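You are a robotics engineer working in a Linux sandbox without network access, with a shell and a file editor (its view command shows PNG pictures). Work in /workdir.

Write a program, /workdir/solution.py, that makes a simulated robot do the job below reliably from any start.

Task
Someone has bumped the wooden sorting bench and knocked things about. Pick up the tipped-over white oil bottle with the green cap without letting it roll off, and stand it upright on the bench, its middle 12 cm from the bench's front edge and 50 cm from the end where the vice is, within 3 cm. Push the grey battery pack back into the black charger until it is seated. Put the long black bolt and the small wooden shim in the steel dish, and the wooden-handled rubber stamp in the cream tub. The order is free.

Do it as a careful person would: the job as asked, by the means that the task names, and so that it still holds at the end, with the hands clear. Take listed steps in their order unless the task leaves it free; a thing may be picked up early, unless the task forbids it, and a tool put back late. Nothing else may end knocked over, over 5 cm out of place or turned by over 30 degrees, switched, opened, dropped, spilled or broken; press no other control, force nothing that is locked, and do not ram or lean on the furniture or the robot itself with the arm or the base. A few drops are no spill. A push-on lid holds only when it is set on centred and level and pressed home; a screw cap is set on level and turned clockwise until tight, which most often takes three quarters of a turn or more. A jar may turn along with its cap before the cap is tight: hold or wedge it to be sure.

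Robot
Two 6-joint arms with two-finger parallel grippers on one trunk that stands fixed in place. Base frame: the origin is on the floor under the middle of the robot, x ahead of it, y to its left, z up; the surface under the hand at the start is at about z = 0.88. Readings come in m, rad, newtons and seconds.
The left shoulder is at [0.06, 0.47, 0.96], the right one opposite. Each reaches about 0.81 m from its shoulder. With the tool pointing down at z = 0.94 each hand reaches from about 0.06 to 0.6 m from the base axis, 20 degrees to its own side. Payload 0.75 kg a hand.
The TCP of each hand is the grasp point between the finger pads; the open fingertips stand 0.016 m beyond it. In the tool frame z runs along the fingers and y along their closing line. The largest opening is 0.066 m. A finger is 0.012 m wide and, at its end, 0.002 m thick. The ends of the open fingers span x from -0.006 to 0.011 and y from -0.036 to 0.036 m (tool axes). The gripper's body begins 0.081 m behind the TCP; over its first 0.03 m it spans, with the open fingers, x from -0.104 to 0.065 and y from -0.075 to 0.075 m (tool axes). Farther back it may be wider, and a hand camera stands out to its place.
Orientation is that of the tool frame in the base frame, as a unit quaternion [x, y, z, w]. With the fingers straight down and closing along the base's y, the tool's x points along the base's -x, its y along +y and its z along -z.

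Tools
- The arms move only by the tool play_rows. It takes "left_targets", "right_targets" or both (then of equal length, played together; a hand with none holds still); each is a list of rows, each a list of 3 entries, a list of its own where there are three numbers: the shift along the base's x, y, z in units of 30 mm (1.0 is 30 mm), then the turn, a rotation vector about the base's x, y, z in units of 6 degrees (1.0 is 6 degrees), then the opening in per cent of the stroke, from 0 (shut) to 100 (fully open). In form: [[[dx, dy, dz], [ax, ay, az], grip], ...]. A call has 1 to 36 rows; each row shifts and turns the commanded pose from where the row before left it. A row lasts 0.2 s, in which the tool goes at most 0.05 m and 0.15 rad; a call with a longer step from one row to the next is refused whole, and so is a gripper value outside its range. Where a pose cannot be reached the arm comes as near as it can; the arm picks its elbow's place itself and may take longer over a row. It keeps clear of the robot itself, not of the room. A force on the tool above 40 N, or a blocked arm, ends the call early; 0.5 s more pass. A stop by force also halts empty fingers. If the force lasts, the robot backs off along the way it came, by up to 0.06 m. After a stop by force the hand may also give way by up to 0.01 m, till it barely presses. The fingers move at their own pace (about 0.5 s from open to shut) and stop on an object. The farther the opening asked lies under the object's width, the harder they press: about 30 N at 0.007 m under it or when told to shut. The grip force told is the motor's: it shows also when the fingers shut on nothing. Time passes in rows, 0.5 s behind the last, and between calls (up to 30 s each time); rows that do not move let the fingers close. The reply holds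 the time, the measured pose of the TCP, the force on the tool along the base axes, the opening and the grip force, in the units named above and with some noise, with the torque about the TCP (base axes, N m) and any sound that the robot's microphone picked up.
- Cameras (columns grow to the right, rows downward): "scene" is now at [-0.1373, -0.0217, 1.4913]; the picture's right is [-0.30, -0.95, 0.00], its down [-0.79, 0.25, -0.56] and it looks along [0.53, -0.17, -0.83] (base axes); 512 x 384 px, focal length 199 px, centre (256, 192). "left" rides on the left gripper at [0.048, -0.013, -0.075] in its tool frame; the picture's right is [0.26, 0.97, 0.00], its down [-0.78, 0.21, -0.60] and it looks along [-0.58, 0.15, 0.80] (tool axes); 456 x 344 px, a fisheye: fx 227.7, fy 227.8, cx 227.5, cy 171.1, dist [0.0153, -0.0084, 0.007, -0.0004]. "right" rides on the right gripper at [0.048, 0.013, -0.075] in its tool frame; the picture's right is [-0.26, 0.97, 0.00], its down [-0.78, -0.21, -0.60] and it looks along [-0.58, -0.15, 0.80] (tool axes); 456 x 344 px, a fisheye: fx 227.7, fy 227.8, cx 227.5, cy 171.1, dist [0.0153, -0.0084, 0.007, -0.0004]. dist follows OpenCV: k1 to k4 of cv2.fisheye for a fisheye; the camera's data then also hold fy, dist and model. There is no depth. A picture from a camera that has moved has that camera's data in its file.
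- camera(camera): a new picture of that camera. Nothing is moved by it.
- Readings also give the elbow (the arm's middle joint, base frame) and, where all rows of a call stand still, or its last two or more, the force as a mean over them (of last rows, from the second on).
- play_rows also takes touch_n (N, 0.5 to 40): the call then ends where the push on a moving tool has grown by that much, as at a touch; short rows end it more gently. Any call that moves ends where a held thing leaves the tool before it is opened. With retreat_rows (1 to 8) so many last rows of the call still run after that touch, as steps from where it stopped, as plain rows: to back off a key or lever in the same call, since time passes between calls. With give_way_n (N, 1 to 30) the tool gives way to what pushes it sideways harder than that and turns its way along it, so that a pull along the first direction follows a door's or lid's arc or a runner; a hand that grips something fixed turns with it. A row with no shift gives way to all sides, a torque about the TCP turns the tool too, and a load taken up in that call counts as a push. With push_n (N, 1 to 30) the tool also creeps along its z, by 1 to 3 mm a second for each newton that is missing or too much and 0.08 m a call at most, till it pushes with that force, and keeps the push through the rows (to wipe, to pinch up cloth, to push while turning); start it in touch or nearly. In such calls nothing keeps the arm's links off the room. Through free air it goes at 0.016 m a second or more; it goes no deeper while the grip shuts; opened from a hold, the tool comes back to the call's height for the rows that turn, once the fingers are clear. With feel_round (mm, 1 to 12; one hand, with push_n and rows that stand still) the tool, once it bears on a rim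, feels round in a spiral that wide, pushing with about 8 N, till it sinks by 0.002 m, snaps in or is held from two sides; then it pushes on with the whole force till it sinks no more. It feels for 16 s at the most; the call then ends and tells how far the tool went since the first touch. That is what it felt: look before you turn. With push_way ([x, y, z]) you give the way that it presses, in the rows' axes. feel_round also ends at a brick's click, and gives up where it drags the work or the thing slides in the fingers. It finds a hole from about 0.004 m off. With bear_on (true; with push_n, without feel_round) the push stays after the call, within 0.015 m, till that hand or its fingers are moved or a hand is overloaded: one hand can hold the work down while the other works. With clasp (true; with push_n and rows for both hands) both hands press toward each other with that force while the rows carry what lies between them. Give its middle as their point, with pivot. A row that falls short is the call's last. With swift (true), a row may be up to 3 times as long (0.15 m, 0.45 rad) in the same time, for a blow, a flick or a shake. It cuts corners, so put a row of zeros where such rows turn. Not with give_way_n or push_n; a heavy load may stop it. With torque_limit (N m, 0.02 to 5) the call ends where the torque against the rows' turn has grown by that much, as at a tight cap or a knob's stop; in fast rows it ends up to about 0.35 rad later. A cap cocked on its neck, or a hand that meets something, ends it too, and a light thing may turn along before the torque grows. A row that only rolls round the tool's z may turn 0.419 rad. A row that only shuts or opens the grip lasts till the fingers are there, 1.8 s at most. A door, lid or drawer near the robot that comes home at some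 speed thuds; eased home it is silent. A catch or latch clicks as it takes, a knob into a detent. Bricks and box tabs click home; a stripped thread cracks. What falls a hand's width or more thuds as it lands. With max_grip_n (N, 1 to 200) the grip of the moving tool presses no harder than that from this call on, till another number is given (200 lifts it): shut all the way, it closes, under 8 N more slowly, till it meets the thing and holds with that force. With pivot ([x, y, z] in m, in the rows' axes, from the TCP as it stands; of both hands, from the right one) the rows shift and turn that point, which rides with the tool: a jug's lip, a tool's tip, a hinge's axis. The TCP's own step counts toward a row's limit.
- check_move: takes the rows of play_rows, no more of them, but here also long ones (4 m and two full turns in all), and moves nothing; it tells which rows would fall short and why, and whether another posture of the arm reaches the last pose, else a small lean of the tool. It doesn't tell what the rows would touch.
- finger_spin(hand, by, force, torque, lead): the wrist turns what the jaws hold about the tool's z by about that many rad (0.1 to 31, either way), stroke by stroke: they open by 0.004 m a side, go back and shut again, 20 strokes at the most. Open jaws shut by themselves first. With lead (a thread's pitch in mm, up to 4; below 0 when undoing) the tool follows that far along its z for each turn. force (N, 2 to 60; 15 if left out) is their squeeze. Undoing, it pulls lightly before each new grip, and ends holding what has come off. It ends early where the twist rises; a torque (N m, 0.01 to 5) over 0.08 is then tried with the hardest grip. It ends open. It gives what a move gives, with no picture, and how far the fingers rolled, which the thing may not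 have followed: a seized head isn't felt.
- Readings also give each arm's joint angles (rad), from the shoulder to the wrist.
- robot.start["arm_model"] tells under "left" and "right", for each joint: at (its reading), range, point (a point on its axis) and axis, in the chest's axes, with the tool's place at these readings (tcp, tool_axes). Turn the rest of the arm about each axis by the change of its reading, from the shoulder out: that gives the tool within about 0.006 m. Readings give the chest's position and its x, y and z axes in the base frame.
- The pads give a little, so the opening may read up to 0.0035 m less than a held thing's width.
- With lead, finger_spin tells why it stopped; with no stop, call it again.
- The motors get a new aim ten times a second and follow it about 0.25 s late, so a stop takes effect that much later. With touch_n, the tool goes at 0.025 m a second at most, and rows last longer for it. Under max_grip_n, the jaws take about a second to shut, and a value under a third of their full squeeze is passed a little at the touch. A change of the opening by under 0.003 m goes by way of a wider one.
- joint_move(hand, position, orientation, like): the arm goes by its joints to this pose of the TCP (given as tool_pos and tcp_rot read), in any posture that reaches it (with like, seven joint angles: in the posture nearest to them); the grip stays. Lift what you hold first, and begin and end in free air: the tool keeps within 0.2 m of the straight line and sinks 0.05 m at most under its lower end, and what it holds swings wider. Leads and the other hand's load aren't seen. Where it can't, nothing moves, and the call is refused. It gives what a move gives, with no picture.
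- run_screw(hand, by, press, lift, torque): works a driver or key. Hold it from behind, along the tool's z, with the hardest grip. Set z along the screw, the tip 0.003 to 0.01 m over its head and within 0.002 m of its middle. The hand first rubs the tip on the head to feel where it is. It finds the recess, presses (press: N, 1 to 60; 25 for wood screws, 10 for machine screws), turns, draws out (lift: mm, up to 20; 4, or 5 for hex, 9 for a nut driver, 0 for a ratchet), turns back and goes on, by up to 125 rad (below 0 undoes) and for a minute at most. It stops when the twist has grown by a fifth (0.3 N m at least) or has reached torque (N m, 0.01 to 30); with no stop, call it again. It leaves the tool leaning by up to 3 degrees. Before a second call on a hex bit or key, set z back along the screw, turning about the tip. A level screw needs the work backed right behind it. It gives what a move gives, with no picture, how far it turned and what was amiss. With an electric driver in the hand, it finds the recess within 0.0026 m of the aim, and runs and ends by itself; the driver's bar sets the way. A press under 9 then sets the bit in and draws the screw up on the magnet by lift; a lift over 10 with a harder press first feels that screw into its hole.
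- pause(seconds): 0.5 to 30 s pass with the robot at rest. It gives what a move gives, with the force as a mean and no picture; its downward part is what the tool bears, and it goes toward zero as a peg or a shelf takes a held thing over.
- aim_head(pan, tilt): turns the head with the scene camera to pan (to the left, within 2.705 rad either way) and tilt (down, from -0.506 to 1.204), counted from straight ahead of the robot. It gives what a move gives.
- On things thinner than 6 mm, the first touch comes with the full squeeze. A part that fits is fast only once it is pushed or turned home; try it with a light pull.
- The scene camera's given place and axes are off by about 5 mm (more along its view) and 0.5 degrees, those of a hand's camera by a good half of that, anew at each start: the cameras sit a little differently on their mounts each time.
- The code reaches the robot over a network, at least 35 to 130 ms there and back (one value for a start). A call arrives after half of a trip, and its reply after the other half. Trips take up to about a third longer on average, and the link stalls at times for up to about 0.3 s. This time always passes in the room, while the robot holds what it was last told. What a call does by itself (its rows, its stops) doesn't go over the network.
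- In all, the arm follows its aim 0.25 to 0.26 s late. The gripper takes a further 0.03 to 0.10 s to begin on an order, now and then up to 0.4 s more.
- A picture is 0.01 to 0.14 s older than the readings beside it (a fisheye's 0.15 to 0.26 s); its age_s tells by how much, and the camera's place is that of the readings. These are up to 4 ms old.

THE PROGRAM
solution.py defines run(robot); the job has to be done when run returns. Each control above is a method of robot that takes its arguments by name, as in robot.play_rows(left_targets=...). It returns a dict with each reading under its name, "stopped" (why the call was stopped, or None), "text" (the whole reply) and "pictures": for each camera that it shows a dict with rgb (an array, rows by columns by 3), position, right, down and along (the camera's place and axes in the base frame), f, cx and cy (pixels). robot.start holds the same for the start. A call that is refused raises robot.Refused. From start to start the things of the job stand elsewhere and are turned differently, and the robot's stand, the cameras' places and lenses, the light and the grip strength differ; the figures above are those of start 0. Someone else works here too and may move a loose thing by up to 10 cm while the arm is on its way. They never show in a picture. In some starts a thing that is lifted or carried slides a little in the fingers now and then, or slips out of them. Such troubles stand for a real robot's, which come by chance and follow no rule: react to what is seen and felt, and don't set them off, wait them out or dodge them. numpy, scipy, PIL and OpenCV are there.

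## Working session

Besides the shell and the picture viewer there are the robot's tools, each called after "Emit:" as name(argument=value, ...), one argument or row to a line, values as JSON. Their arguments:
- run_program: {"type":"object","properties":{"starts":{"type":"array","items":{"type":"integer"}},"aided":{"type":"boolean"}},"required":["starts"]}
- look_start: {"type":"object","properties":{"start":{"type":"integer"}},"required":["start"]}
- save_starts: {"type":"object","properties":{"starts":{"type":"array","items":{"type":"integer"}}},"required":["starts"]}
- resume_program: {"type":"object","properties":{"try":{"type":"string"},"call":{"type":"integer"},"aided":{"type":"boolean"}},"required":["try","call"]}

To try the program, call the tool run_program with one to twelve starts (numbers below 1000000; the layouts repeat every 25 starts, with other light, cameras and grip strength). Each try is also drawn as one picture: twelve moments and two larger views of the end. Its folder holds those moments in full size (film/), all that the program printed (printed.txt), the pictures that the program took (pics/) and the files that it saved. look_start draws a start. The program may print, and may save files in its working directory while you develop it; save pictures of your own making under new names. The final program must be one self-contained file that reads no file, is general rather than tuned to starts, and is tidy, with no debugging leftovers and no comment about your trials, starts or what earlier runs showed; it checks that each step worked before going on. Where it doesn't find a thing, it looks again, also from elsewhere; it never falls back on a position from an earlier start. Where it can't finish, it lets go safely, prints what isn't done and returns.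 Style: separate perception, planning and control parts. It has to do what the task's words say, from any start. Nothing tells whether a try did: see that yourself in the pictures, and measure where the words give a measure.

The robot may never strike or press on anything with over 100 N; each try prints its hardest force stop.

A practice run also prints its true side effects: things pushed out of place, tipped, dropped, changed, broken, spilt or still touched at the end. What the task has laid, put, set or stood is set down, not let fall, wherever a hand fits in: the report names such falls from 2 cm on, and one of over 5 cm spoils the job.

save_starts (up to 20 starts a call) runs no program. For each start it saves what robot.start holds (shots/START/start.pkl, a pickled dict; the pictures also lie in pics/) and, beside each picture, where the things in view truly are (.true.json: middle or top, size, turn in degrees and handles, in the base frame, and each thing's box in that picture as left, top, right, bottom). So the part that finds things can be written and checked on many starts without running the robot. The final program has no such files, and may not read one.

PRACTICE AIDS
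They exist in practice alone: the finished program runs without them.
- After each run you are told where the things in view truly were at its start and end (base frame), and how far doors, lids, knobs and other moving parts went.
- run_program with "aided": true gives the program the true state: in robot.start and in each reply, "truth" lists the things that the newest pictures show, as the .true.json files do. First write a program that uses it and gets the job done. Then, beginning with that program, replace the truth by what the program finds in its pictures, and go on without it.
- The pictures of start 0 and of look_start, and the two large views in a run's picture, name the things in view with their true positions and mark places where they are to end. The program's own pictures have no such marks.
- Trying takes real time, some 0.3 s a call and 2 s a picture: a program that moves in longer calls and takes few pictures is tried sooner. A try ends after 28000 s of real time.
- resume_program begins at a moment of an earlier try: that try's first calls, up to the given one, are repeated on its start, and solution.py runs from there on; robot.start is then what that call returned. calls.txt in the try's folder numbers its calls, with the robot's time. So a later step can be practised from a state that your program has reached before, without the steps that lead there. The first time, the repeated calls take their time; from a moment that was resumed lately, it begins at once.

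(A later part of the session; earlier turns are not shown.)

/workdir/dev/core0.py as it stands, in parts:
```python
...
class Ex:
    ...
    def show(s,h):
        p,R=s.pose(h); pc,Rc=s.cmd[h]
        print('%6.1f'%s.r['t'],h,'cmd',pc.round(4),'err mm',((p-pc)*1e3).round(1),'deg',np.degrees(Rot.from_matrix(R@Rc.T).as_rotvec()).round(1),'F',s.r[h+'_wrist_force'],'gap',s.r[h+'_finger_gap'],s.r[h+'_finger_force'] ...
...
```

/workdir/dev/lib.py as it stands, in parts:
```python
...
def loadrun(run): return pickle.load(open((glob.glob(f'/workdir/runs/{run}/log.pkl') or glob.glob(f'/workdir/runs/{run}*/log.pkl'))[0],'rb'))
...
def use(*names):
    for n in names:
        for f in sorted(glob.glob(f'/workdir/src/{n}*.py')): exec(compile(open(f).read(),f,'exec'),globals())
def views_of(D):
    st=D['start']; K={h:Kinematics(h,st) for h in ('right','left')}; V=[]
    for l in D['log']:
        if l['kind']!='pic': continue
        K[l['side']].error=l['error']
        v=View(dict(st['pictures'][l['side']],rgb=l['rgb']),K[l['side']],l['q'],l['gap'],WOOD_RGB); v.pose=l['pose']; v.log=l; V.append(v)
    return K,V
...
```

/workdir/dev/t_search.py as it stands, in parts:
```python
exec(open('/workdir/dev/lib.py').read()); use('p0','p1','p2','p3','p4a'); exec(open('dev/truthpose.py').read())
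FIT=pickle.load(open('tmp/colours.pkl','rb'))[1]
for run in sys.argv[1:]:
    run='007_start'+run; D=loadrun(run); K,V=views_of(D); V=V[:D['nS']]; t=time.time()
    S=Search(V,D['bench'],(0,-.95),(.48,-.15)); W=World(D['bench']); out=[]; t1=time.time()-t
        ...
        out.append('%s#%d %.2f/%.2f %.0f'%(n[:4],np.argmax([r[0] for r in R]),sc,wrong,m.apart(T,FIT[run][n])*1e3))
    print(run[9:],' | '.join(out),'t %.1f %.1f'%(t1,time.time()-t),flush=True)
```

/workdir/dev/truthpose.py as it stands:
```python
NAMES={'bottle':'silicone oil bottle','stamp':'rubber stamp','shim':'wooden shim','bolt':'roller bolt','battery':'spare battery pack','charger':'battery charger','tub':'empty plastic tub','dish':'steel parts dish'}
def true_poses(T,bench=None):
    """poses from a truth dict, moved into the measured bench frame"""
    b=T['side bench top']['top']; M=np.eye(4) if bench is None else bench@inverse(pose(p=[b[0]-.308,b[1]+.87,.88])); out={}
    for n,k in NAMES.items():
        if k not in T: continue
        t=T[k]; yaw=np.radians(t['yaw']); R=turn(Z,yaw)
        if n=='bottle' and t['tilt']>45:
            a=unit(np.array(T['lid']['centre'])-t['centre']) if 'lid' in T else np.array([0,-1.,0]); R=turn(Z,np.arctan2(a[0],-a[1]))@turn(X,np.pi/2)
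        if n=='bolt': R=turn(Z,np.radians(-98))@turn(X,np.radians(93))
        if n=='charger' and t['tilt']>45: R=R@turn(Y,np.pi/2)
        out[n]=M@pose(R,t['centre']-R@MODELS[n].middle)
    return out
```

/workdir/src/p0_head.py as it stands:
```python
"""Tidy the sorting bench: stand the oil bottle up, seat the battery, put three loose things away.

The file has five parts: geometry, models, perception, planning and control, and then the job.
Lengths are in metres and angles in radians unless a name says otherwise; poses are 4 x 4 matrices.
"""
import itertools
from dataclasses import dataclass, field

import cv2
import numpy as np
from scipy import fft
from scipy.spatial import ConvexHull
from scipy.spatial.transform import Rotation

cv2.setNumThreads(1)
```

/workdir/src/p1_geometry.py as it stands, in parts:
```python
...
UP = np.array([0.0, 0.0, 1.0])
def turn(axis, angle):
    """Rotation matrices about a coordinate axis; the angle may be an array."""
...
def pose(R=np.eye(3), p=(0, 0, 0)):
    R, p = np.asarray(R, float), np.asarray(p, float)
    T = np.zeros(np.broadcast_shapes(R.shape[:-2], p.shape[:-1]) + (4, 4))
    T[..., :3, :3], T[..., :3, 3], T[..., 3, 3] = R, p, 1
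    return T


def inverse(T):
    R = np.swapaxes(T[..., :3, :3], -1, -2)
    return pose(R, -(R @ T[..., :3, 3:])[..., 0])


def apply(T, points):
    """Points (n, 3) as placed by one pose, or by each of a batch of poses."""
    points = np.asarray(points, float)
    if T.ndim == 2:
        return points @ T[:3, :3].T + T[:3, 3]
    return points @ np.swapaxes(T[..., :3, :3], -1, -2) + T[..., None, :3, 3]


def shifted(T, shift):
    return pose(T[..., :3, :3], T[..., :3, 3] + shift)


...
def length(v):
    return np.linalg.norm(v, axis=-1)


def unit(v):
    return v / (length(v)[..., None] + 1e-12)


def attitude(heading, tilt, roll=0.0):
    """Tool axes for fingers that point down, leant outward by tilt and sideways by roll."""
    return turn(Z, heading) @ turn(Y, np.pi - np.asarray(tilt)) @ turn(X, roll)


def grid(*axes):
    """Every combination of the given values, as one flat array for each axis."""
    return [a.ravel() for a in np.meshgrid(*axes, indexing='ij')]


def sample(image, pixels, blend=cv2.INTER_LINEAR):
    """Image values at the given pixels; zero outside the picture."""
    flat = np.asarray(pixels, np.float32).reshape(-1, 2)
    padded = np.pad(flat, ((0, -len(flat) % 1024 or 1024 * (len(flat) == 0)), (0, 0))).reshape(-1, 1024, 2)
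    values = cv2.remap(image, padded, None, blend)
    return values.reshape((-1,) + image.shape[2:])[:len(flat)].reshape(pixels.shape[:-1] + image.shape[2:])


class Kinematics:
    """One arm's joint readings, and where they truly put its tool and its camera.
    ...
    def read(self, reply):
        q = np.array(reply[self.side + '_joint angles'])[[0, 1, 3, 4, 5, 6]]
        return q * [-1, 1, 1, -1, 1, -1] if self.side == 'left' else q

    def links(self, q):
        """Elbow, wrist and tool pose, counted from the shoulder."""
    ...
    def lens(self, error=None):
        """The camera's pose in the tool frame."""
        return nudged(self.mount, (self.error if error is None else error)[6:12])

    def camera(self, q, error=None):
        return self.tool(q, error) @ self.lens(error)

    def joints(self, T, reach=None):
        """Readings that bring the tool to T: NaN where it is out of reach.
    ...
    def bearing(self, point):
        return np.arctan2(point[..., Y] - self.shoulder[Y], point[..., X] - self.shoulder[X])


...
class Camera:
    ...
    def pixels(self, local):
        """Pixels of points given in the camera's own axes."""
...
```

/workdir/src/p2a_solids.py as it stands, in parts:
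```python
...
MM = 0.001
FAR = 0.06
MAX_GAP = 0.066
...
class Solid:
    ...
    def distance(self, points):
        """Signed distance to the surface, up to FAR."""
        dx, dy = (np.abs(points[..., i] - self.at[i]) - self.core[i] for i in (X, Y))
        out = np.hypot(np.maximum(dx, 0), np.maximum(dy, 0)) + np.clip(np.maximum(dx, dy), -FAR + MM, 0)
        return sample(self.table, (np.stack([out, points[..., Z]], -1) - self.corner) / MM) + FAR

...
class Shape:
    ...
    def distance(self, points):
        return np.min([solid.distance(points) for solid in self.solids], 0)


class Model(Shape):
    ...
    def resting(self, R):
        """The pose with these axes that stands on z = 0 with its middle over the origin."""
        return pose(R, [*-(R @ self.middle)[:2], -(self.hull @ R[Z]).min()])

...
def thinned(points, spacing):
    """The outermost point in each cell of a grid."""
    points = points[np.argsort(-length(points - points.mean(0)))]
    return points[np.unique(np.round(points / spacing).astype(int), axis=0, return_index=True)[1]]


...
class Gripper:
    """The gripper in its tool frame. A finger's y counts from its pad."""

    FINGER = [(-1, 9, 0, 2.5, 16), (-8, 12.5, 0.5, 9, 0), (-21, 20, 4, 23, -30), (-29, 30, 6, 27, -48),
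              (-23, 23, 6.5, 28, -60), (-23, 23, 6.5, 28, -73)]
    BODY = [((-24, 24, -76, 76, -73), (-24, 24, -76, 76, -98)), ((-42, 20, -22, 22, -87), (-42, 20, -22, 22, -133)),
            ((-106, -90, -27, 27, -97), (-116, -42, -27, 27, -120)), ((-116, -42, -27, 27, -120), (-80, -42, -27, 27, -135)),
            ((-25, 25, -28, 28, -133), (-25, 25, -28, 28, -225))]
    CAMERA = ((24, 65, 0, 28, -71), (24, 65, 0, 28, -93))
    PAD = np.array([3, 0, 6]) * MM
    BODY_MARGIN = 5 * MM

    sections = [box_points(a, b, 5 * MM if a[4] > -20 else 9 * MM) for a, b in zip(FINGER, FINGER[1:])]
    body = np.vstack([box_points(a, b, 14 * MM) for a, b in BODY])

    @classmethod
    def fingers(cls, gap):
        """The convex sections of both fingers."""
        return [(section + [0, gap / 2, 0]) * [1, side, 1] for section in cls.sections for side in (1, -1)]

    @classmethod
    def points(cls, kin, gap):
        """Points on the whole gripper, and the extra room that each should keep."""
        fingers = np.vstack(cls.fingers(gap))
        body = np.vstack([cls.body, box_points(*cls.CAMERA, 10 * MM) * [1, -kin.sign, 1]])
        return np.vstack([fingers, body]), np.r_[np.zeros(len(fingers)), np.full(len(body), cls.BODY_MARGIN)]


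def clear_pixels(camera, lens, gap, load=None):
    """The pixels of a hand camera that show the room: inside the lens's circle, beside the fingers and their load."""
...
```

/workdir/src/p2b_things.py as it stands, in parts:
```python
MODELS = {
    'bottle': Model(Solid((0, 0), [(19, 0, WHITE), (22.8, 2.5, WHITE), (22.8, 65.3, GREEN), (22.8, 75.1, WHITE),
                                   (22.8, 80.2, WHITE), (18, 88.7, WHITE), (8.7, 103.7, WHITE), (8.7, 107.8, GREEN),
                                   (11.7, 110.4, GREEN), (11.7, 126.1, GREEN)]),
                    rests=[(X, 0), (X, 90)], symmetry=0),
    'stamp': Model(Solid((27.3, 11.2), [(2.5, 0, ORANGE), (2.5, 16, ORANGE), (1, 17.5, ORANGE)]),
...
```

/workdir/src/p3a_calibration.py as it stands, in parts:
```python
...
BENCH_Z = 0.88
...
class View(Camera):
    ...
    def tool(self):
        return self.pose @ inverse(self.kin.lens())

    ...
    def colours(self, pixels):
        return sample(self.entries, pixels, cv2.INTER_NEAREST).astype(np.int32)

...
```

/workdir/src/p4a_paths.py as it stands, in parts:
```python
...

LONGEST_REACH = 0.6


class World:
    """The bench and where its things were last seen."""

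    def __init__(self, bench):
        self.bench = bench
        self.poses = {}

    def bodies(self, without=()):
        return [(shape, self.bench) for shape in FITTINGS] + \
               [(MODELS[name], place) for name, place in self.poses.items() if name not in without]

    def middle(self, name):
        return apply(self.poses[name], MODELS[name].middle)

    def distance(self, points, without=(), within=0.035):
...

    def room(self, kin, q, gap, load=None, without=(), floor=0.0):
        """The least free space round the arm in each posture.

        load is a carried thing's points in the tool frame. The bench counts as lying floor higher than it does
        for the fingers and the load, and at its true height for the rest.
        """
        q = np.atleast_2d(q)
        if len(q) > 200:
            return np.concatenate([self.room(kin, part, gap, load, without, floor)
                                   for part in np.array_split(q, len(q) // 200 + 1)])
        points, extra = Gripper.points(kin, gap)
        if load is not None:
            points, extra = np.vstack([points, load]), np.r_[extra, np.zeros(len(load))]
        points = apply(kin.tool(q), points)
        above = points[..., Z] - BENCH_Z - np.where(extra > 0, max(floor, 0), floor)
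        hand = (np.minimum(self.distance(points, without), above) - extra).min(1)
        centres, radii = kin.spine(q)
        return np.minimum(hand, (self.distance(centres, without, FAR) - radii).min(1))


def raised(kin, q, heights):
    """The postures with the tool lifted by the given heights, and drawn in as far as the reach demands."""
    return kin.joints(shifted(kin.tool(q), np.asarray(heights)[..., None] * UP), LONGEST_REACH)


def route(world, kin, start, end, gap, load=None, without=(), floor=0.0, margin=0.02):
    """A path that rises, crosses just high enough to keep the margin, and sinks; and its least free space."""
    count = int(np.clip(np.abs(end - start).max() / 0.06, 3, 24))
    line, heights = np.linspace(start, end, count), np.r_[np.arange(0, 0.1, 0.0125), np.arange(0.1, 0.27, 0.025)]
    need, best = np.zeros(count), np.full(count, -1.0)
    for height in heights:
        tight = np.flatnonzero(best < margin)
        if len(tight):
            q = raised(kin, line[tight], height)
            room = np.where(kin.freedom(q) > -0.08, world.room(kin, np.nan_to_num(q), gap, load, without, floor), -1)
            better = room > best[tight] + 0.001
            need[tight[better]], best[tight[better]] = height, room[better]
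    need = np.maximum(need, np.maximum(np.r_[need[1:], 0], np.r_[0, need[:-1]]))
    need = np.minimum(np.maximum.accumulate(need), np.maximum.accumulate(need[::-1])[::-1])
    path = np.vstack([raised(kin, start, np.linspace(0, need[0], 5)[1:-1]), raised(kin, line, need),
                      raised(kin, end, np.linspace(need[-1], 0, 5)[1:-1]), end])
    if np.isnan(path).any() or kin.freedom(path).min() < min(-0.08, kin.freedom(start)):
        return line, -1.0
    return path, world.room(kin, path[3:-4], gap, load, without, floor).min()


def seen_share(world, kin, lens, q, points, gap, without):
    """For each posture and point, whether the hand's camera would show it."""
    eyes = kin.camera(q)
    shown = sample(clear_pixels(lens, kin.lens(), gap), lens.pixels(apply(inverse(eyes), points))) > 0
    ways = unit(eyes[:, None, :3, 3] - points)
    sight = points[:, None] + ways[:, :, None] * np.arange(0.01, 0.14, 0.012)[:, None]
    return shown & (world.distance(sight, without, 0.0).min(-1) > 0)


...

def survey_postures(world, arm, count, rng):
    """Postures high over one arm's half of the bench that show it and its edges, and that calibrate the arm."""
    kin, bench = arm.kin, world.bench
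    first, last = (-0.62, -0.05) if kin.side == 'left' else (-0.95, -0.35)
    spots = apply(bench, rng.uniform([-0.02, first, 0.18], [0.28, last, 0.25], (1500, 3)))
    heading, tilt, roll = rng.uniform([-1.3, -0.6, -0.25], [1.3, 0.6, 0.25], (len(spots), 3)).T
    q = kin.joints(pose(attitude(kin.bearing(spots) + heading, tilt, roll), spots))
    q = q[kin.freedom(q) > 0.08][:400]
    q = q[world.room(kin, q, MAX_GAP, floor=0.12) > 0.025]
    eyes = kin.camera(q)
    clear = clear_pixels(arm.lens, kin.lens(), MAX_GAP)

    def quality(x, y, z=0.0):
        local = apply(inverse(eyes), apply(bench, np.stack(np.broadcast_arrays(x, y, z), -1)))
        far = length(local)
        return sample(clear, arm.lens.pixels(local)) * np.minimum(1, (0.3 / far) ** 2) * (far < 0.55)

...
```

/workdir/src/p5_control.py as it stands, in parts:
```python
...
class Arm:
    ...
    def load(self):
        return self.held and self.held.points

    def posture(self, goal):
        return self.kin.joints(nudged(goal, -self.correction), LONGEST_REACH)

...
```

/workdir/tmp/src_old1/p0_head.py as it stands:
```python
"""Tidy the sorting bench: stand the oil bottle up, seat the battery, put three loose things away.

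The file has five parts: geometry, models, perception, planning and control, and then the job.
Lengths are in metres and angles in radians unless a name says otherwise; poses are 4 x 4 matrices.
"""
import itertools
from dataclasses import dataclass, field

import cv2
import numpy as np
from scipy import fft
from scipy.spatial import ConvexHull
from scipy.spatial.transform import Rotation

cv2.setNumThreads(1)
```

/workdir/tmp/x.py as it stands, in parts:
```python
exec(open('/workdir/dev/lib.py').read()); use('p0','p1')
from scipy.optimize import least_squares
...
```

```bash
cd /workdir; python3 - <<'E'
def sub(f,a,b):
    s=open(f).read(); assert s.count(a)==1,(f,a,s.count(a)); open(f,'w').write(s.replace(a,b))
f='src/p2a_solids.py'
sub(f,'''    @classmethod
    def points(cls, kin, gap):
        """Points on the whole gripper, and the extra room that each should keep."""''','''    @classmethod
    def lowest(cls, tools, gap):
        """The height of the fingers' lowest point in each of the given tool poses."""
        corners = np.array([(x, side * (y + gap / 2 / MM), z) for x0, x1, y0, y1, z in cls.FINGER
                            for x in (x0, x1) for y in (y0, y1) for side in (1, -1)]) * MM
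        return (tools[..., Z, :3] @ corners.T).min(-1) + tools[..., Z, 3]

    @classmethod
    def points(cls, kin, gap):
        """Points on the whole gripper, and the extra room that each should keep."""''')
f='src/p4a_paths.py'
sub(f,'LONGEST_REACH = 0.6\n','EASY_REACH, LONGEST_REACH = 0.58, 0.603\n')
sub(f,'''    """The bench and where its things were last seen."""

    def __init__(self, bench):
        self.bench = bench
        self.poses = {}
''','''    """The bench, the poses of the things on it, and the last known middles of those that have gone missing."""

    def __init__(self, bench):
        self.bench = bench
        self.poses, self.lost = {}, {}
''')
sub(f,'''    def room(self, kin, q, gap, load=None, without=(), floor=0.0):''','''    def room(self, kin, q, gap, load=None, floor=0.0, stride=1):''')
sub(f,'''        for the fingers and the load, and at its true height for the rest.
''','''        for the fingers and the load, and at its true height for the rest. A stride makes the test rough and quick.
''')
sub(f,'''self.room(kin, part, gap, load, without, floor)''','''self.room(kin, part, gap, load, floor, stride)''')
sub(f,'''        points = apply(kin.tool(q), points)
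''','''        points, extra = apply(kin.tool(q), points[::stride]), extra[::stride]
''')
sub(f,'''self.distance(points, without), above) - extra).min(1)''','''self.distance(points), above) - extra).min(1)''')
sub(f,'''(self.distance(centres, without, FAR) - radii)''','''(self.distance(centres, within=FAR) - radii)''')
sub(f,'''def raised(kin, q, heights):
    """The postures with the tool lifted by the given heights, and drawn in as far as the reach demands."""
    return kin.joints(shifted(kin.tool(q), np.asarray(heights)[..., None] * UP), LONGEST_REACH)


def route(world, kin, start, end, gap, load=None, without=(), floor=0.0, margin=0.02):''','''def raised(kin, q, heights, way=UP):
    """The postures with the tool lifted by the given heights, and drawn in where the arm would have to stretch."""
    reach = np.maximum(length(kin.links(q + kin.error[:6])[1]), EASY_REACH)
    return kin.joints(shifted(kin.tool(q), np.asarray(heights)[..., None] * way), reach)


def route(world, kin, start, end, gap, load=None, floor=0.0, margin=0.02):''')
sub(f,'''/ 0.06, 3, 24))''','''/ 0.05, 3, 48))''')
sub(f,'''world.room(kin, np.nan_to_num(q), gap, load, without, floor), -1)''','''world.room(kin, np.nan_to_num(q), gap, load, floor, 3), -1)''')
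sub(f,'''world.room(kin, path[3:-4], gap, load, without, floor).min()''','''world.room(kin, path[3:-4], gap, load, floor).min()''')
s=open(f).read(); a=s.index('def seen_share'); b=s.index('def survey_postures')
s=s[:a]+'''def seen_share(world, arm, q, points, without):
    """For each posture, the share of the points that the hand's camera would show."""
    eyes, clear = arm.kin.camera(q), clear_pixels(arm.lens, arm.kin.lens(), arm.gap, arm.load)
    inside = sample(clear, arm.lens.pixels(apply(inverse(eyes), points))) > 0
    ways = unit(eyes[:, None, :3, 3] - points)
    sight = points[:, None] + ways[:, :, None] * np.arange(0.01, 0.14, 0.012)[:, None]
    return (inside & (world.distance(sight, without, 0.0).min(-1) > 0)).mean(1)


def lookouts(world, arm, points, name, count, floor, rng):
    """Postures from which the hand's camera sees the points of a thing well, each from another side."""
    kin, middle = arm.kin, points.mean(0)
    nearest = 0.11 + 0.8 * length(points - middle).max()
    heading, tilt, roll, ahead, far = rng.uniform([-1.3, -0.4, -0.5, 0.05, nearest], [1.3, 0.9, 0.5, 0.45, nearest + 0.17],
                                                  (2500, 5)).T
    R = attitude(kin.bearing(middle) + heading, tilt, roll)
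    sight = far[:, None] * unit(np.c_[-ahead, 0.15 * ahead * kin.sign, np.ones(len(far))])
    q = kin.joints(pose(R, middle - (R @ (kin.lens()[:3, 3] + sight)[..., None])[..., 0]))
    q = q[(kin.freedom(q) > 0.05) & (q[:, 2] > 0.8)]
    q = q[kin.tool(q)[:, Z, 3] > BENCH_Z + floor + 0.03][:300]
    q = q[world.room(kin, q, arm.gap, arm.load, floor, 3) > 0.022] if len(q) else q
    if not len(q):
        return []
    eyes = kin.camera(q)[:, :3, 3] - middle
    value = seen_share(world, arm, q, points, [name]) ** 2 / length(eyes) * np.minimum(1, unit(eyes)[:, Z] / 0.7)
    chosen = [arm.q]
    for _ in range(count):
        best = np.argmax(value * np.exp(-0.1 * np.abs(q - chosen[-1]).max(1)))
        chosen.append(q[best])
        value = value * (1 - 0.9 * np.exp(-(length(unit(eyes) - unit(eyes[best])) / 0.5) ** 2))
    return chosen[1:]


'''+s[b:]
s=s.replace('''    q = q[kin.freedom(q) > 0.08][:400]
    q = q[world.room(kin, q, MAX_GAP, floor=0.12) > 0.025]''','''    q = q[(kin.freedom(q) > 0.08) & (q[:, 2] > 0.75)][:400]
    q = q[world.room(kin, q, MAX_GAP, floor=0.12, stride=3) > 0.025]''')
open(f,'w').write(s)
E
cat > src/p4b_grasps.py <<'E'
OPEN_MARGIN, RELEASE_MARGIN = 24 * MM, 14 * MM
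HOVER = 0.06
YAWS, TILTS = np.radians(np.arange(0, 360, 15)), np.radians(np.arange(-55, 56, 5))
CONTAINER_FLOOR = 3 * MM
SEAT = np.array([0, 20, 23.2]) * MM


@dataclass
class Pinch:
    """Where the pads may close on a thing, in mm.

    points are in the thing's frame, the best one first. The fingers close along its axis, or any way across its z
    if that is None, and that line may slope by lean. The fingertips stay at least tips above the bench.
    """
    points: list
    axis: int | None
    width: float
    lean: float = 0.12
    tips: float = 3.0


PINCHES = {
    'bottle': [Pinch([(0, 0, z) for z in (54, 46, 62, 70)], None, 45.6, lean=0.27)],
    'stamp': [Pinch([(0, 0, 60)], None, 31)],
    'shim': [Pinch([(x, y, z) for x in (0, -12, 12, -24, 24, -36, 36)], axis, width)
             for axis, width, y, z in ((Y, 11.8, 0, 9.8), (Z, 19.6, 0, 9.8))],
    'bolt': [Pinch([(0, 0, z) for z in (23, 17, 30)], X, 5.4, lean=0.3, tips=0.0)],
    'battery': [Pinch([(0, 0, 44)], X, 51), Pinch([(0, 0, 44)], Y, 45.8)],
}


@dataclass
class Held:
    """A thing between the fingers: its pose in the tool frame and its width there."""
    name: str
    place: np.ndarray
    width: float

    @property
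    def points(self):
        return apply(self.place, MODELS[self.name].points)


@dataclass
class Goals:
    """Poses that a thing may be left in and their costs; it comes from rise away along way, over a floor."""
    poses: np.ndarray
    costs: np.ndarray
    rise: float
    floor: float = 0.0
    way: np.ndarray = field(default_factory=UP.copy)


@dataclass
class Plan:
    """An arm, the hold that it takes and the pose that the thing is to get."""
    cost: float
    kin: Kinematics
    held: Held
    goal: np.ndarray


def tightness(room):
    """The cost of having little free space."""
    return np.where(room > 2 * MM, (np.maximum(10 * MM - room, 0) / (4 * MM)) ** 2, np.inf)


def strain(kin, tools):
    """Postures for tool poses, and what each costs: for leaning, for nearing a limit and for stretching."""
    q = kin.joints(tools)
    freedom, lean = kin.freedom(q), np.arccos(np.clip(-tools[..., Z, Z], -1, 1))
    cost = 0.8 * lean ** 2 + (np.maximum(0.15 - freedom, 0) / 0.12) ** 2 + (np.maximum(0.95 - q[..., 2], 0) / 0.25) ** 2
    return q, np.where((freedom > 0) & (lean < 1.05), cost, np.inf)


def passage(world, kin, q, gap, rise, way=UP):
    """The cost of the fingers' way to a posture."""
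    path = raised(kin, q, np.array([0, 0.2, 0.45, 0.7, 1]) * rise, way)
    if kin.freedom(path).min() < -0.04:
        return np.inf
    return tightness(world.room(kin, path, gap, floor=-FAR).min())


def grasps(place, pinch):
    """Tool poses for a pinch on a thing that lies at place, and what each costs for being off the best point."""
    R, points = place[:3, :3], np.array(pinch.points) * MM
    ways = (R @ turn(Z, YAWS))[..., X] if pinch.axis is None else R[:, pinch.axis] * [[1], [-1]]
    ways = ways[np.abs(ways[:, Z]) < pinch.lean]
    i, j, tilt = grid(np.arange(len(ways)), np.arange(len(points)), TILTS)
    down = unit(ways[i] * ways[i, Z:] - UP)
    along = down * np.cos(tilt)[:, None] + np.cross(ways[i], down) * np.sin(tilt)[:, None]
    axes = np.stack([np.cross(ways[i], along), ways[i], along], -1)
    tools = pose(axes, apply(place, points[j]) - axes @ Gripper.PAD)
    lift = np.maximum(BENCH_Z + pinch.tips * MM - Gripper.lowest(tools, pinch.width * MM + OPEN_MARGIN), 0)
    costs = (length(points[j] - points[0]) / 0.035) ** 2 + 6 * ways[i, Z] ** 2 + (lift / 0.015) ** 2
    return shifted(tools, lift[:, None] * UP), costs


def endings(kin, holds, width, goals):
    """Postures and costs, without regard to obstacles, for each hold and each goal."""
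    tools = goals.poses @ inverse(holds)[..., None, :, :]
    q, costs = strain(kin, tools)
    clear = Gripper.lowest(tools, width + RELEASE_MARGIN) > BENCH_Z + goals.floor - 2 * MM
    return q, np.where(clear, costs + goals.costs, np.inf)


def plan_release(world, kin, held, goals, bound=np.inf, near=None):
    """The cheapest way to leave a held thing at one of the goals, at a cost under the bound; near prefers a posture."""
    q, costs = endings(kin, held.place, held.width, goals)
    if near is not None:
        costs = costs + np.nan_to_num(np.minimum(6 * length(q - near), 1 + 0.1 * length(q - near)))
    order = np.argsort(costs)[:min(600, (costs < bound).sum())]
    gap, best = held.width + RELEASE_MARGIN, None
    for batch in np.array_split(order, len(order) // 60 + 1):
        if not len(batch) or costs[batch[0]] >= bound:
            break
        rough = costs[batch] + tightness(world.room(kin, q[batch], gap, floor=-FAR, stride=5))
        for i, least in sorted(zip(batch, rough), key=lambda pair: pair[1])[:8]:
            cost = costs[i] + passage(world, kin, q[i], gap, goals.rise, goals.way) if least < bound else np.inf
            if cost < bound:
                best, bound = Plan(cost, kin, held, goals.poses[i]), cost - 0.1
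    return best


def options(kin, name, place, goals):
    """Every (least cost, cost at the grasp, posture, hold) that the arm can reach at both ends, cheapest first."""
    some = np.argsort(goals.costs + np.random.default_rng(0).exponential(1.0, len(goals.costs)))[:200]
    sparse, found = replace(goals, poses=goals.poses[some], costs=goals.costs[some]), []
    for pinch in PINCHES[name]:
        tools, costs = grasps(place, pinch)
        q, effort = strain(kin, tools)
        keep = np.isfinite(effort)
        q, costs, holds = q[keep], (costs + effort)[keep], inverse(tools[keep]) @ place
        ends = endings(kin, holds, pinch.width * MM, sparse)[1].min(1, initial=np.inf)
        found += [(costs[i] + ends[i], costs[i], q[i], Held(name, holds[i], pinch.width * MM))
                  for i in np.flatnonzero(np.isfinite(ends))]
    return sorted(found, key=lambda option: option[0])


def plan_transfer(world, arms, name, goals, bound=np.inf):
    """The cheapest way for one of the arms to take a thing to one of the goals, or None."""
    best, emptied = None, world.changed(name, None)
    for kin in arms:
        tried = 0
        for least, cost, q, held in options(kin, name, world.poses[name], goals):
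            if least >= bound or tried == 40:
                break
            tight = passage(world, kin, q, min(held.width + OPEN_MARGIN, MAX_GAP), HOVER)
            if least + tight < bound:
                tried += 1
                plan = plan_release(emptied, kin, held, goals, bound - cost - tight)
                if plan:
                    best = replace(plan, cost=plan.cost + cost + tight)
                    bound = best.cost - 0.1
    return best


def spots(world, name, rests, centres, costs, floor=0.0, drops=(0,), wanted=0.02):
    """Goals for setting a thing down over any of the centres, in any turn, with the wanted room beside it."""
    i, yaw, drop = grid(np.arange(len(centres)), YAWS, np.array(drops) * MM)
    places = pose(turn(Z, yaw), np.c_[centres[i, :2], BENCH_Z + floor + drop])
    poses = np.concatenate([places @ rest for rest in rests])
    room = world.distance(apply(poses, thinned(MODELS[name].points, 8 * MM)), [name]).min(1)
    costs = np.tile(costs[i] + drop / 0.008, len(rests)) + 3 * np.maximum(1 - room / wanted, 0) ** 2
    return Goals(poses[room > 0.5 * MM], costs[room > 0.5 * MM], 0.03, floor)


def disc(radius, spacing):
    """Level offsets on a grid, within a radius."""
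    steps = np.arange(-(radius // spacing), radius // spacing + 1) * spacing
    offsets = np.c_[(*grid(steps, steps), np.zeros(len(steps) ** 2))]
    return offsets[length(offsets) <= radius + 1e-9]


def goals_inside(world, name, container):
    model, vessel = MODELS[name], MODELS[container]
    radius = max(vessel.half[:2].min() - 0.6 * model.half[:2].max() - 0.025, 0.006)
    offsets = disc(radius, max(radius / 4, 0.004))
    goals = spots(world, name, model.rests[:1] if name == 'stamp' else model.rests, world.middle(container) + offsets,
                  0.3 * (length(offsets) / radius) ** 2, CONTAINER_FLOOR, (0, 4, 9, 14), 0.005)
    return replace(goals, rise=2 * vessel.half[Z] + 0.017)


def goals_standing(world, name, point):
    offsets = disc(0.02, 0.005)
    return spots(world, name, MODELS[name].rests[:1], point + offsets, (length(offsets) / 0.008) ** 2, wanted=0.012)


def goals_seated(world, name, charger):
    poses = world.poses[charger] @ pose(turn(Z, np.array([0, np.pi])), SEAT)
    return Goals(poses, np.zeros(2), 0.045, way=world.poses[charger][:3, Z])


def goals_free(world, name, point):
    """Goals on the open bench, cheaper near a point."""
    centres = apply(world.bench, np.c_[(*grid(np.arange(0.08, 0.42, 0.035), np.arange(-0.8, -0.24, 0.04), [0.0]),)])
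    rests = MODELS[name].rests
    return spots(world, name, rests[:1] if name == 'bottle' else rests, centres, length((centres - point)[:, :2]) / 0.2,
                 wanted=0.035)


def plan_relay(world, arms, name, goals, bound, rng):
    """A transfer to a spot on the bench from which a second one reaches the goals; its cost is that of both."""
    free = goals_free(world, name, (world.middle(name) + goals.poses[0, :3, 3]) / 2)
    ranked = []
    for i in np.argsort(free.costs + rng.exponential(1.5, len(free.costs)))[:60]:
        stop = replace(free, poses=free.poses[[i]], costs=free.costs[[i]])
        least = min([option[0] for kin in arms for option in options(kin, name, world.poses[name], stop)], default=np.inf)
        if least < bound:
            least += min([option[0] for kin in arms for option in options(kin, name, free.poses[i], goals)], default=np.inf)
        ranked.append((least, stop))
    best = None
    for least, stop in sorted(ranked, key=lambda pair: pair[0])[:8]:
        first = plan_transfer(world, arms, name, stop, bound) if least < bound else None
        second = first and plan_transfer(world.changed(name, stop.poses[0]), arms, name, goals, bound - first.cost)
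        if second:
            best = replace(first, cost=first.cost + second.cost)
            bound = best.cost - 0.3
    return best
E
python3 - <<'E'
def sub(f,a,b):
    s=open(f).read(); assert s.count(a)==1,(f,a,s.count(a)); open(f,'w').write(s.replace(a,b))
sub('/workdir/src/p0_head.py','dataclass, field','dataclass, field, replace')
sub('/workdir/src/p4a_paths.py','''    def middle(self, name):''','''    def changed(self, name, place):
        """A copy in which a thing lies elsewhere, or is gone if place is None."""
        world = World(self.bench)
        world.poses = {other: known for other, known in {**self.poses, name: place}.items() if known is not None}
        return world

    def middle(self, name):''')
E
cat > dev/t_plan.py <<'E'
exec(open('/workdir/dev/lib.py').read()); use('p0','p1','p2','p3','p4'); exec(open('dev/truthpose.py').read())
FIT=pickle.load(open('tmp/colours.pkl','rb'))[1]
for run in sys.argv[1:]:
    run='007_start'+run; D=loadrun(run); K={h:Kinematics(h,D['start']) for h in ('right','left')}
    for l in D['log']:
        if l['kind']=='pic': K[l['side']].error=l['error']
    W=World(D['bench']); W.poses=dict(FIT[run]); rng=np.random.default_rng(0); print(run)
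    for n,g in (('shim',lambda:goals_inside(W,'shim','dish')),('bolt',lambda:goals_inside(W,'bolt','dish')),('stamp',lambda:goals_inside(W,'stamp','tub')),('battery',lambda:goals_seated(W,'battery','charger')),('bottle',lambda:goals_standing(W,'bottle',apply(W.bench,[.12,-.5,0])))):
        for leg in range(2):
            t=time.time(); G=g(); p=plan_transfer(W,K.values(),n,G); t1=time.time()-t; r=None
            if leg==0 and (p is None or p.cost>5): r=plan_relay(W,K.values(),n,G,np.inf if p is None else p.cost-1.5,rng)
            s='' if p is None else 'direct %.1f '%p.cost
            p=r or p
            if p is None: print('   ',n,'NONE',len(G.costs),'%.1f'%(time.time()-t)); break
            a=W.poses[n]@inverse(p.held.place); b=p.goal@inverse(p.held.place); qa,qb=p.kin.joints(a),p.kin.joints(b)
            print('   ',n,len(G.costs),'RELAY '+s if r else '',p.kin.side,'cost %.1f tilt %.0f %.0f q2 %.2f %.2f'%(p.cost,np.degrees(np.arccos(-a[2,2])),np.degrees(np.arccos(-b[2,2])),qa[2],qb[2]),'low %.0f'%((apply(p.goal,MODELS[n].hull)[:,2].min()-.88)*1e3),'room %.0f %.0f'%(1e3*W.room(p.kin,qa,min(.066,p.held.width+.024),floor=-.06)[0],1e3*W.changed(n,None).room(p.kin,qb,p.held.width+.014,floor=-.06)[0]),'t %.1f %.1f'%(t1,time.time()-t),flush=True)
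            W.poses[n]=p.goal
            if not r: break
E
python3 dev/t_plan.py 0 1 2 3 4 5
```

```text
007_start0
    shim 1302  right cost 2.1 tilt 35 35 q2 2.30 0.88 low 12 room 12 12 t 0.3 0.3
    bolt 1408 RELAY direct 6.8  right cost 5.3 tilt 5 5 q2 0.98 0.94 low 0 room 10 28 t 0.5 5.8
    bolt 1408  right cost 5.0 tilt 35 35 q2 1.40 0.78 low 17 room 12 4 t 0.8 0.8
    stamp 840  right cost 1.0 tilt 40 40 q2 2.36 0.98 low 3 room 12 8 t 0.3 0.3
    battery 2  right cost 0.7 tilt 20 20 q2 1.25 1.01 low 24 room 8 9 t 0.0 0.0
    bottle 1176  right cost 1.0 tilt 45 45 q2 2.26 2.14 low 0 room 10 28 t 0.1 0.1
007_start1
    shim 1242  right cost 2.9 tilt 40 40 q2 0.98 0.90 low 17 room 12 9 t 0.3 0.3
    bolt NONE 2071 1.9
    stamp 850  right cost 0.6 tilt 35 34 q2 2.24 0.91 low 3 room 12 9 t 0.1 0.1
    battery 2  right cost 0.6 tilt 15 14 q2 1.21 1.04 low 23 room 8 9 t 0.0 0.0
    bottle 1176  right cost 1.0 tilt 45 45 q2 2.11 1.78 low 0 room 10 28 t 0.1 0.1
007_start2
    shim 1256  right cost 2.2 tilt 35 35 q2 2.37 0.91 low 12 room 12 9 t 0.2 0.2
    bolt 1402 RELAY direct 9.1  left cost 5.8 tilt 20 20 q2 0.91 1.06 low 0 room 12 12 t 0.4 4.6
    bolt 1402  right cost 5.1 tilt 35 35 q2 1.12 0.82 low 17 room 10 4 t 0.5 0.5
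    stamp 838  right cost 3.0 tilt 55 55 q2 1.51 0.80 low 7 room 12 8 t 0.3 0.3
    battery 2  right cost 0.5 tilt 10 9 q2 1.12 0.90 low 23 room 8 9 t 0.0 0.0
    bottle 1176  right cost 1.0 tilt 45 45 q2 2.09 1.77 low 0 room 10 28 t 0.1 0.1
007_start3
    shim 1240  left cost 4.1 tilt 45 45 q2 1.00 0.68 low 17 room 12 8 t 0.4 0.4
    bolt NONE 2047 1.4
    stamp 864  left cost 1.6 tilt 50 50 q2 0.91 1.97 low 3 room 12 8 t 0.1 0.1
    battery 2 RELAY  left cost 2.2 tilt 25 25 q2 1.69 0.89 low 0 room 10 28 t 0.0 0.7
    battery 2  right cost 1.7 tilt 50 49 q2 1.21 0.85 low 24 room 8 11 t 0.0 0.0
    bottle 1176  right cost 1.0 tilt 45 45 q2 1.88 1.02 low 0 room 10 28 t 0.1 0.1
007_start4
    shim 1348  right cost 1.5 tilt 20 20 q2 1.51 0.92 low 12 room 12 20 t 0.2 0.2
    bolt 1351  right cost 1.8 tilt 10 10 q2 0.96 0.72 low 3 room 12 8 t 0.5 0.5
    stamp 844  right cost 0.1 tilt 15 15 q2 2.18 0.95 low 3 room 12 10 t 0.1 0.1
    battery NONE 2 0.9
    bottle 1176  right cost 1.0 tilt 45 45 q2 2.24 1.22 low 0 room 10 28 t 0.1 0.1
007_start5
    shim 1256  right cost 6.4 tilt 45 45 q2 1.40 0.61 low 17 room 12 5 t 0.5 2.9
    bolt NONE 2078 2.0
    stamp 850 RELAY direct 8.3  right cost 0.8 tilt 15 15 q2 1.65 0.97 low 0 room 12 28 t 0.2 2.1
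    stamp 850  left cost 0.6 tilt 30 30 q2 1.00 1.01 low 3 room 12 9 t 0.2 0.2
    battery 2  right cost 0.4 tilt 25 25 q2 1.10 0.88 low 23 room 10 9 t 0.0 0.0
    bottle 1176  right cost 1.0 tilt 45 45 q2 1.92 1.26 low 0 room 10 28 t 0.1 0.1
```

```bash
cd /workdir; sed -i "s/(('shim',lambda:goals_inside(W,'shim','dish')),('bolt',lambda:goals_inside(W,'bolt','dish'))/(('bolt',lambda:goals_inside(W,'bolt','dish')),('shim',lambda:goals_inside(W,'shim','dish'))/" dev/t_plan.py; python3 dev/t_plan.py 0 1 2 3 4 5 6 7 8 9 10 11 | grep -E "007|bolt|shim|RELAY|NONE"
```

```text
007_start0
    bolt 3693  right cost 2.4 tilt 30 30 q2 1.41 0.62 low 3 room 9 10 t 0.2 0.2
    shim 1175  right cost 2.6 tilt 35 35 q2 1.37 0.87 low 17 room 12 13 t 0.3 0.3
007_start1
    bolt NONE 3665 1.6
    shim 1242  right cost 2.9 tilt 40 40 q2 0.98 0.90 low 17 room 12 9 t 0.3 0.3
007_start2
    bolt 3679  right cost 2.9 tilt 30 30 q2 0.96 0.67 low 7 room 9 7 t 0.2 0.2
    shim 580  right cost 3.1 tilt 35 35 q2 2.37 0.86 low 17 room 12 10 t 0.3 0.3
007_start3
    bolt 3666 RELAY direct 13.3  left cost 7.9 tilt 5 5 q2 0.75 1.07 low 0 room 10 4 t 0.1 1.7
    bolt 3666  left cost 4.4 tilt 40 40 q2 1.19 0.66 low 17 room 10 8 t 0.3 0.3
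    shim 312  left cost 6.1 tilt 45 45 q2 1.00 0.68 low 17 room 12 8 t 0.4 0.7
    battery 2 RELAY  left cost 2.2 tilt 25 25 q2 1.69 0.88 low 0 room 10 28 t 0.0 0.6
007_start4
    bolt 3710  right cost 0.3 tilt 10 10 q2 0.94 0.90 low 3 room 10 11 t 0.0 0.0
    shim 1202  right cost 2.0 tilt 20 20 q2 1.51 1.01 low 17 room 12 11 t 0.2 0.2
    battery NONE 2 0.9
007_start5
    bolt 3674 RELAY  left cost 8.9 tilt 20 20 q2 0.90 0.95 low 0 room 12 15 t 0.1 2.4
    bolt 3674  right cost 8.2 tilt 45 45 q2 0.94 0.55 low 17 room 10 4 t 0.4 0.4
    shim 382  right cost 12.2 tilt 40 40 q2 1.39 0.50 low 12 room 12 2 t 0.5 3.3
    stamp 850 RELAY direct 8.3  right cost 0.8 tilt 15 15 q2 1.56 0.95 low 0 room 12 27 t 0.2 1.9
007_start6
    bolt 3700 RELAY  left cost 9.2 tilt 20 20 q2 0.99 0.97 low 0 room 12 14 t 0.1 2.7
    bolt 3700  right cost 8.5 tilt 45 45 q2 0.93 0.59 low 17 room 12 3 t 0.5 0.5
    shim 406  right cost 9.5 tilt 45 45 q2 1.87 0.60 low 17 room 12 4 t 0.5 3.3
    stamp 842 RELAY  right cost 0.6 tilt 15 15 q2 1.67 0.97 low 0 room 12 28 t 0.1 3.0
007_start7
    bolt 3684  right cost 0.2 tilt 10 10 q2 0.94 0.94 low 3 room 12 11 t 0.0 0.0
    shim 1173  right cost 2.0 tilt 20 20 q2 1.86 1.04 low 17 room 12 11 t 0.3 0.3
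007_start8
    bolt 3731  right cost 1.5 tilt 25 25 q2 0.87 0.80 low 3 room 7 10 t 0.2 0.2
    shim 1141  right cost 2.3 tilt 30 30 q2 2.12 0.95 low 17 room 12 9 t 0.3 0.3
007_start9
    bolt 3690 RELAY direct 11.9  left cost 4.2 tilt 0 0 q2 1.04 0.95 low 0 room 12 25 t 0.1 1.9
    bolt 3690  left cost 3.8 tilt 40 40 q2 1.30 0.73 low 17 room 12 8 t 0.2 0.2
    shim 422  left cost 5.5 tilt 40 40 q2 1.30 0.64 low 12 room 12 8 t 0.4 1.5
    battery 2 RELAY  left cost 2.1 tilt 25 25 q2 1.74 0.97 low 0 room 10 28 t 0.0 0.7
007_start10
    bolt 3666 RELAY direct 12.2  right cost 5.5 tilt 25 25 q2 0.88 1.10 low 0 room 12 28 t 0.1 2.3
    bolt 3666  right cost 4.8 tilt 40 40 q2 1.34 0.65 low 17 room 9 7 t 0.3 0.3
    shim 354  right cost 6.6 tilt 40 40 q2 1.28 0.64 low 12 room 12 5 t 0.6 2.9
    battery NONE 2 0.7
007_start11
    bolt 3700  right cost 4.5 tilt 30 30 q2 1.41 0.66 low 17 room 9 9 t 0.4 0.4
    shim 360  right cost 3.7 tilt 40 40 q2 2.31 0.88 low 12 room 12 7 t 0.4 0.4
```

```bash
cd /workdir; python3 - <<'E'
def sub(f,a,b):
    s=open(f).read(); assert s.count(a)==1,(f,a,s.count(a)); open(f,'w').write(s.replace(a,b))
f='src/p4b_grasps.py'
s=open(f).read(); a=s.index('def spots('); b=s.index('def disc(')
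s=s[:a]+'''def spots(world, name, rests, centres, costs, wanted, floor=0.0, drops=(0,), pitches=(0,)):
    """Goals for setting a thing down over any of the centres, in any turn, with the wanted room beside it.

    It may be let go from the given drops (mm), and with one end raised by the given pitches (degrees).
    """
    model, found = MODELS[name], []
    i, yaw, drop = grid(np.arange(len(centres)), YAWS, np.array(drops) * MM)
    places = pose(turn(Z, yaw), np.c_[centres[i, :2], BENCH_Z + floor + drop])
    for rest, pitch in itertools.product(rests, np.radians(pitches)):
        pitched = model.resting(turn(np.argmin(np.abs(rest[:2, :3]) @ model.half), pitch) @ rest[:3, :3])
        fall = drop + (apply(pitched, model.middle) - apply(rest, model.middle))[Z]
        poses = (places @ pitched)[fall < LONGEST_FALL]
        room = world.distance(apply(poses, thinned(model.points, 8 * MM)), [name]).min(1)
        cost = (costs[i] + fall / 0.012 + np.maximum(fall - 0.016, 0) / 0.002)[fall < LONGEST_FALL]
        found.append((poses[room > 0.5 * MM], (cost + 3 * np.maximum(1 - room / wanted, 0) ** 2)[room > 0.5 * MM]))
    return Goals(*map(np.concatenate, zip(*found)), 0.03, floor)


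'''+s[b:]
a=s.index('def goals_inside('); b=s.index('def goals_seated(')
s=s[:a]+'''def goals_inside(world, name, container):
    model, vessel = MODELS[name], MODELS[container]
    radius = max(vessel.half[:2].min() - model.half.max() - 0.008, 0.005)
    offsets = disc(radius, max(radius / 3.2, 0.004))
    slender = np.median(model.half) < 0.3 * model.half.max()
    goals = spots(world, name, model.rests if slender else model.rests[:1], world.middle(container) + offsets,
                  0.3 * (length(offsets) / radius) ** 2, 0.004, CONTAINER_FLOOR, (0, 4, 9, 15),
                  np.array([0, -1, 1, -2, 2]) * 0.4 / model.half.max() if slender else (0,))
    return replace(goals, rise=2 * vessel.half[Z] + 0.017)


def goals_standing(world, name, point):
    offsets = disc(0.02, 0.005)
    return spots(world, name, MODELS[name].rests[:1], point + offsets, (length(offsets) / 0.008) ** 2, 0.012)


'''+s[b:]
s=s.replace('''length((centres - point)[:, :2]) / 0.2,
                 wanted=0.035)''','''length((centres - point)[:, :2]) / 0.2,
                 0.035)''')
s=s.replace('CONTAINER_FLOOR = 3 * MM','CONTAINER_FLOOR, LONGEST_FALL = 3 * MM, 26 * MM')
s=s.replace('(0, -12, 12, -24, 24, -36, 36)','(0, -15, 15, -30, 30, -44, 44)').replace('(23, 17, 30)','(24, 15, 33, 42)')
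s=s.replace('(length(points[j] - points[0]) / 0.035) ** 2','(length(points[j] - points[0]) / 0.045) ** 2')
s=s.replace('len(goals.costs)))[:200]','len(goals.costs)))[:500]')
open(f,'w').write(s)
E
python3 dev/t_plan.py 0 1 2 3 4 5 6 7 8 9 10 11 | grep -E "007|bolt|shim|RELAY|NONE"
cat > tmp/d.py <<'E'
exec(open('/workdir/dev/lib.py').read()); use('p0','p1','p2','p3','p4')
FIT=pickle.load(open('tmp/colours.pkl','rb'))[1]
run='007_start1'; D=loadrun(run); K,V=views_of(D); W=World(D['bench']); W.poses=dict(FIT[run])
for n in W.poses: print(n,W.middle(n).round(3))
print(W.poses['bolt']); print(W.distance(apply(W.poses['bolt'],MODELS['bolt'].points),['bolt']).min())
E
python3 tmp/d.py
```

```text
007_start0
    bolt 14930  right cost 1.5 tilt 30 44 q2 1.41 0.99 low 3 room 10 10 t 0.4 0.4
    shim 3550  right cost 2.0 tilt 30 37 q2 1.42 0.90 low 12 room 12 11 t 0.4 0.4
007_start1
    bolt NONE 14849 2.9
    shim 4996  right cost 2.1 tilt 30 43 q2 1.01 0.89 low 3 room 12 9 t 0.4 0.4
007_start2
    bolt 14886  right cost 1.5 tilt 30 44 q2 0.94 0.90 low 3 room 10 11 t 0.3 0.3
    shim 3489  right cost 2.2 tilt 30 44 q2 2.31 0.97 low 3 room 12 9 t 0.4 0.5
007_start3
    bolt 14856 RELAY direct 6.6  left cost 3.8 tilt 5 5 q2 1.13 0.91 low 0 room 12 23 t 0.4 3.7
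    bolt 14856  left cost 3.3 tilt 30 43 q2 1.29 0.72 low 12 room 11 8 t 0.4 0.4
    shim 853  left cost 5.1 tilt 35 48 q2 0.80 0.80 low 3 room 12 5 t 0.5 1.1
    battery 2 RELAY  left cost 2.2 tilt 25 25 q2 1.69 0.88 low 0 room 10 28 t 0.0 0.5
007_start4
    bolt 14961  right cost 0.4 tilt 10 10 q2 0.90 0.86 low 3 room 10 13 t 0.1 0.1
    shim 4762  right cost 1.4 tilt 5 18 q2 1.91 0.94 low 3 room 12 10 t 0.3 0.3
    battery NONE 2 0.9
007_start5
    bolt 14891 RELAY direct 10.9  left cost 7.9 tilt 20 20 q2 0.91 0.95 low 0 room 12 15 t 0.4 6.4
    bolt 14891  right cost 7.2 tilt 45 45 q2 1.02 0.63 low 18 room 9 3 t 1.3 1.3
    shim 983  right cost 7.4 tilt 45 45 q2 1.39 0.63 low 18 room 12 5 t 0.7 5.8
    stamp 480 RELAY  right cost 0.8 tilt 15 15 q2 1.56 0.95 low 0 room 12 27 t 0.3 3.3
007_start6
    bolt 14928 RELAY direct 16.0  left cost 8.2 tilt 20 20 q2 1.00 0.97 low 0 room 12 14 t 0.2 6.4
    bolt 14928  right cost 7.5 tilt 45 45 q2 0.96 0.54 low 18 room 12 4 t 1.2 1.2
    shim 1003  right cost 8.0 tilt 45 45 q2 1.88 0.68 low 18 room 12 3 t 0.5 5.2
    stamp 480 RELAY  right cost 0.7 tilt 15 15 q2 1.67 0.97 low 0 room 12 28 t 0.2 4.9
007_start7
    bolt 14920  right cost 0.2 tilt 10 10 q2 0.95 0.93 low 3 room 12 12 t 0.1 0.1
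    shim 4710  right cost 1.4 tilt 5 19 q2 1.88 0.94 low 3 room 12 10 t 0.4 0.4
007_start8
    bolt 15032  right cost 1.4 tilt 25 25 q2 0.86 0.86 low 3 room 7 9 t 0.3 0.3
    shim 4513  right cost 1.8 tilt 20 34 q2 1.48 0.90 low 3 room 10 10 t 0.3 0.3
007_start9
    bolt 14913  left cost 3.6 tilt 25 52 q2 1.52 0.79 low 7 room 8 8 t 0.4 0.4
    shim 883  left cost 5.8 tilt 50 36 q2 1.46 0.65 low 3 room 11 11 t 0.4 1.4
    battery 2 RELAY  left cost 2.1 tilt 10 10 q2 1.25 0.91 low 0 room 10 28 t 0.0 0.5
007_start10
    bolt 14882  right cost 4.0 tilt 25 52 q2 0.85 0.82 low 3 room 8 5 t 0.5 0.5
    shim 875  right cost 7.0 tilt 50 36 q2 1.11 0.72 low 7 room 11 8 t 0.4 4.2
    battery NONE 2 0.6
007_start11
    bolt 14951  right cost 1.7 tilt 30 44 q2 1.40 0.84 low 3 room 10 10 t 0.4 0.4
    shim 3568  right cost 2.4 tilt 30 44 q2 2.24 0.87 low 3 room 12 8 t 0.4 0.4
bottle [ 0.39 -0.39  0.9 ]
stamp [ 0.4  -0.27  0.92]
shim [ 0.47 -0.12  0.89]
bolt [ 0.43 -0.01  0.88]
battery [ 0.34 -0.02  0.91]
charger [ 0.57 -0.26  0.9 ]
tub [0.42 0.09 0.91]
dish [ 0.63 -0.07  0.9 ]
[[-0.16 -0.05 -0.99  0.46]
 [-0.99  0.01  0.16 -0.01]
 [ 0.    1.   -0.05  0.89]
 [ 0.    0.    0.    1.  ]]
0.036921337
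```

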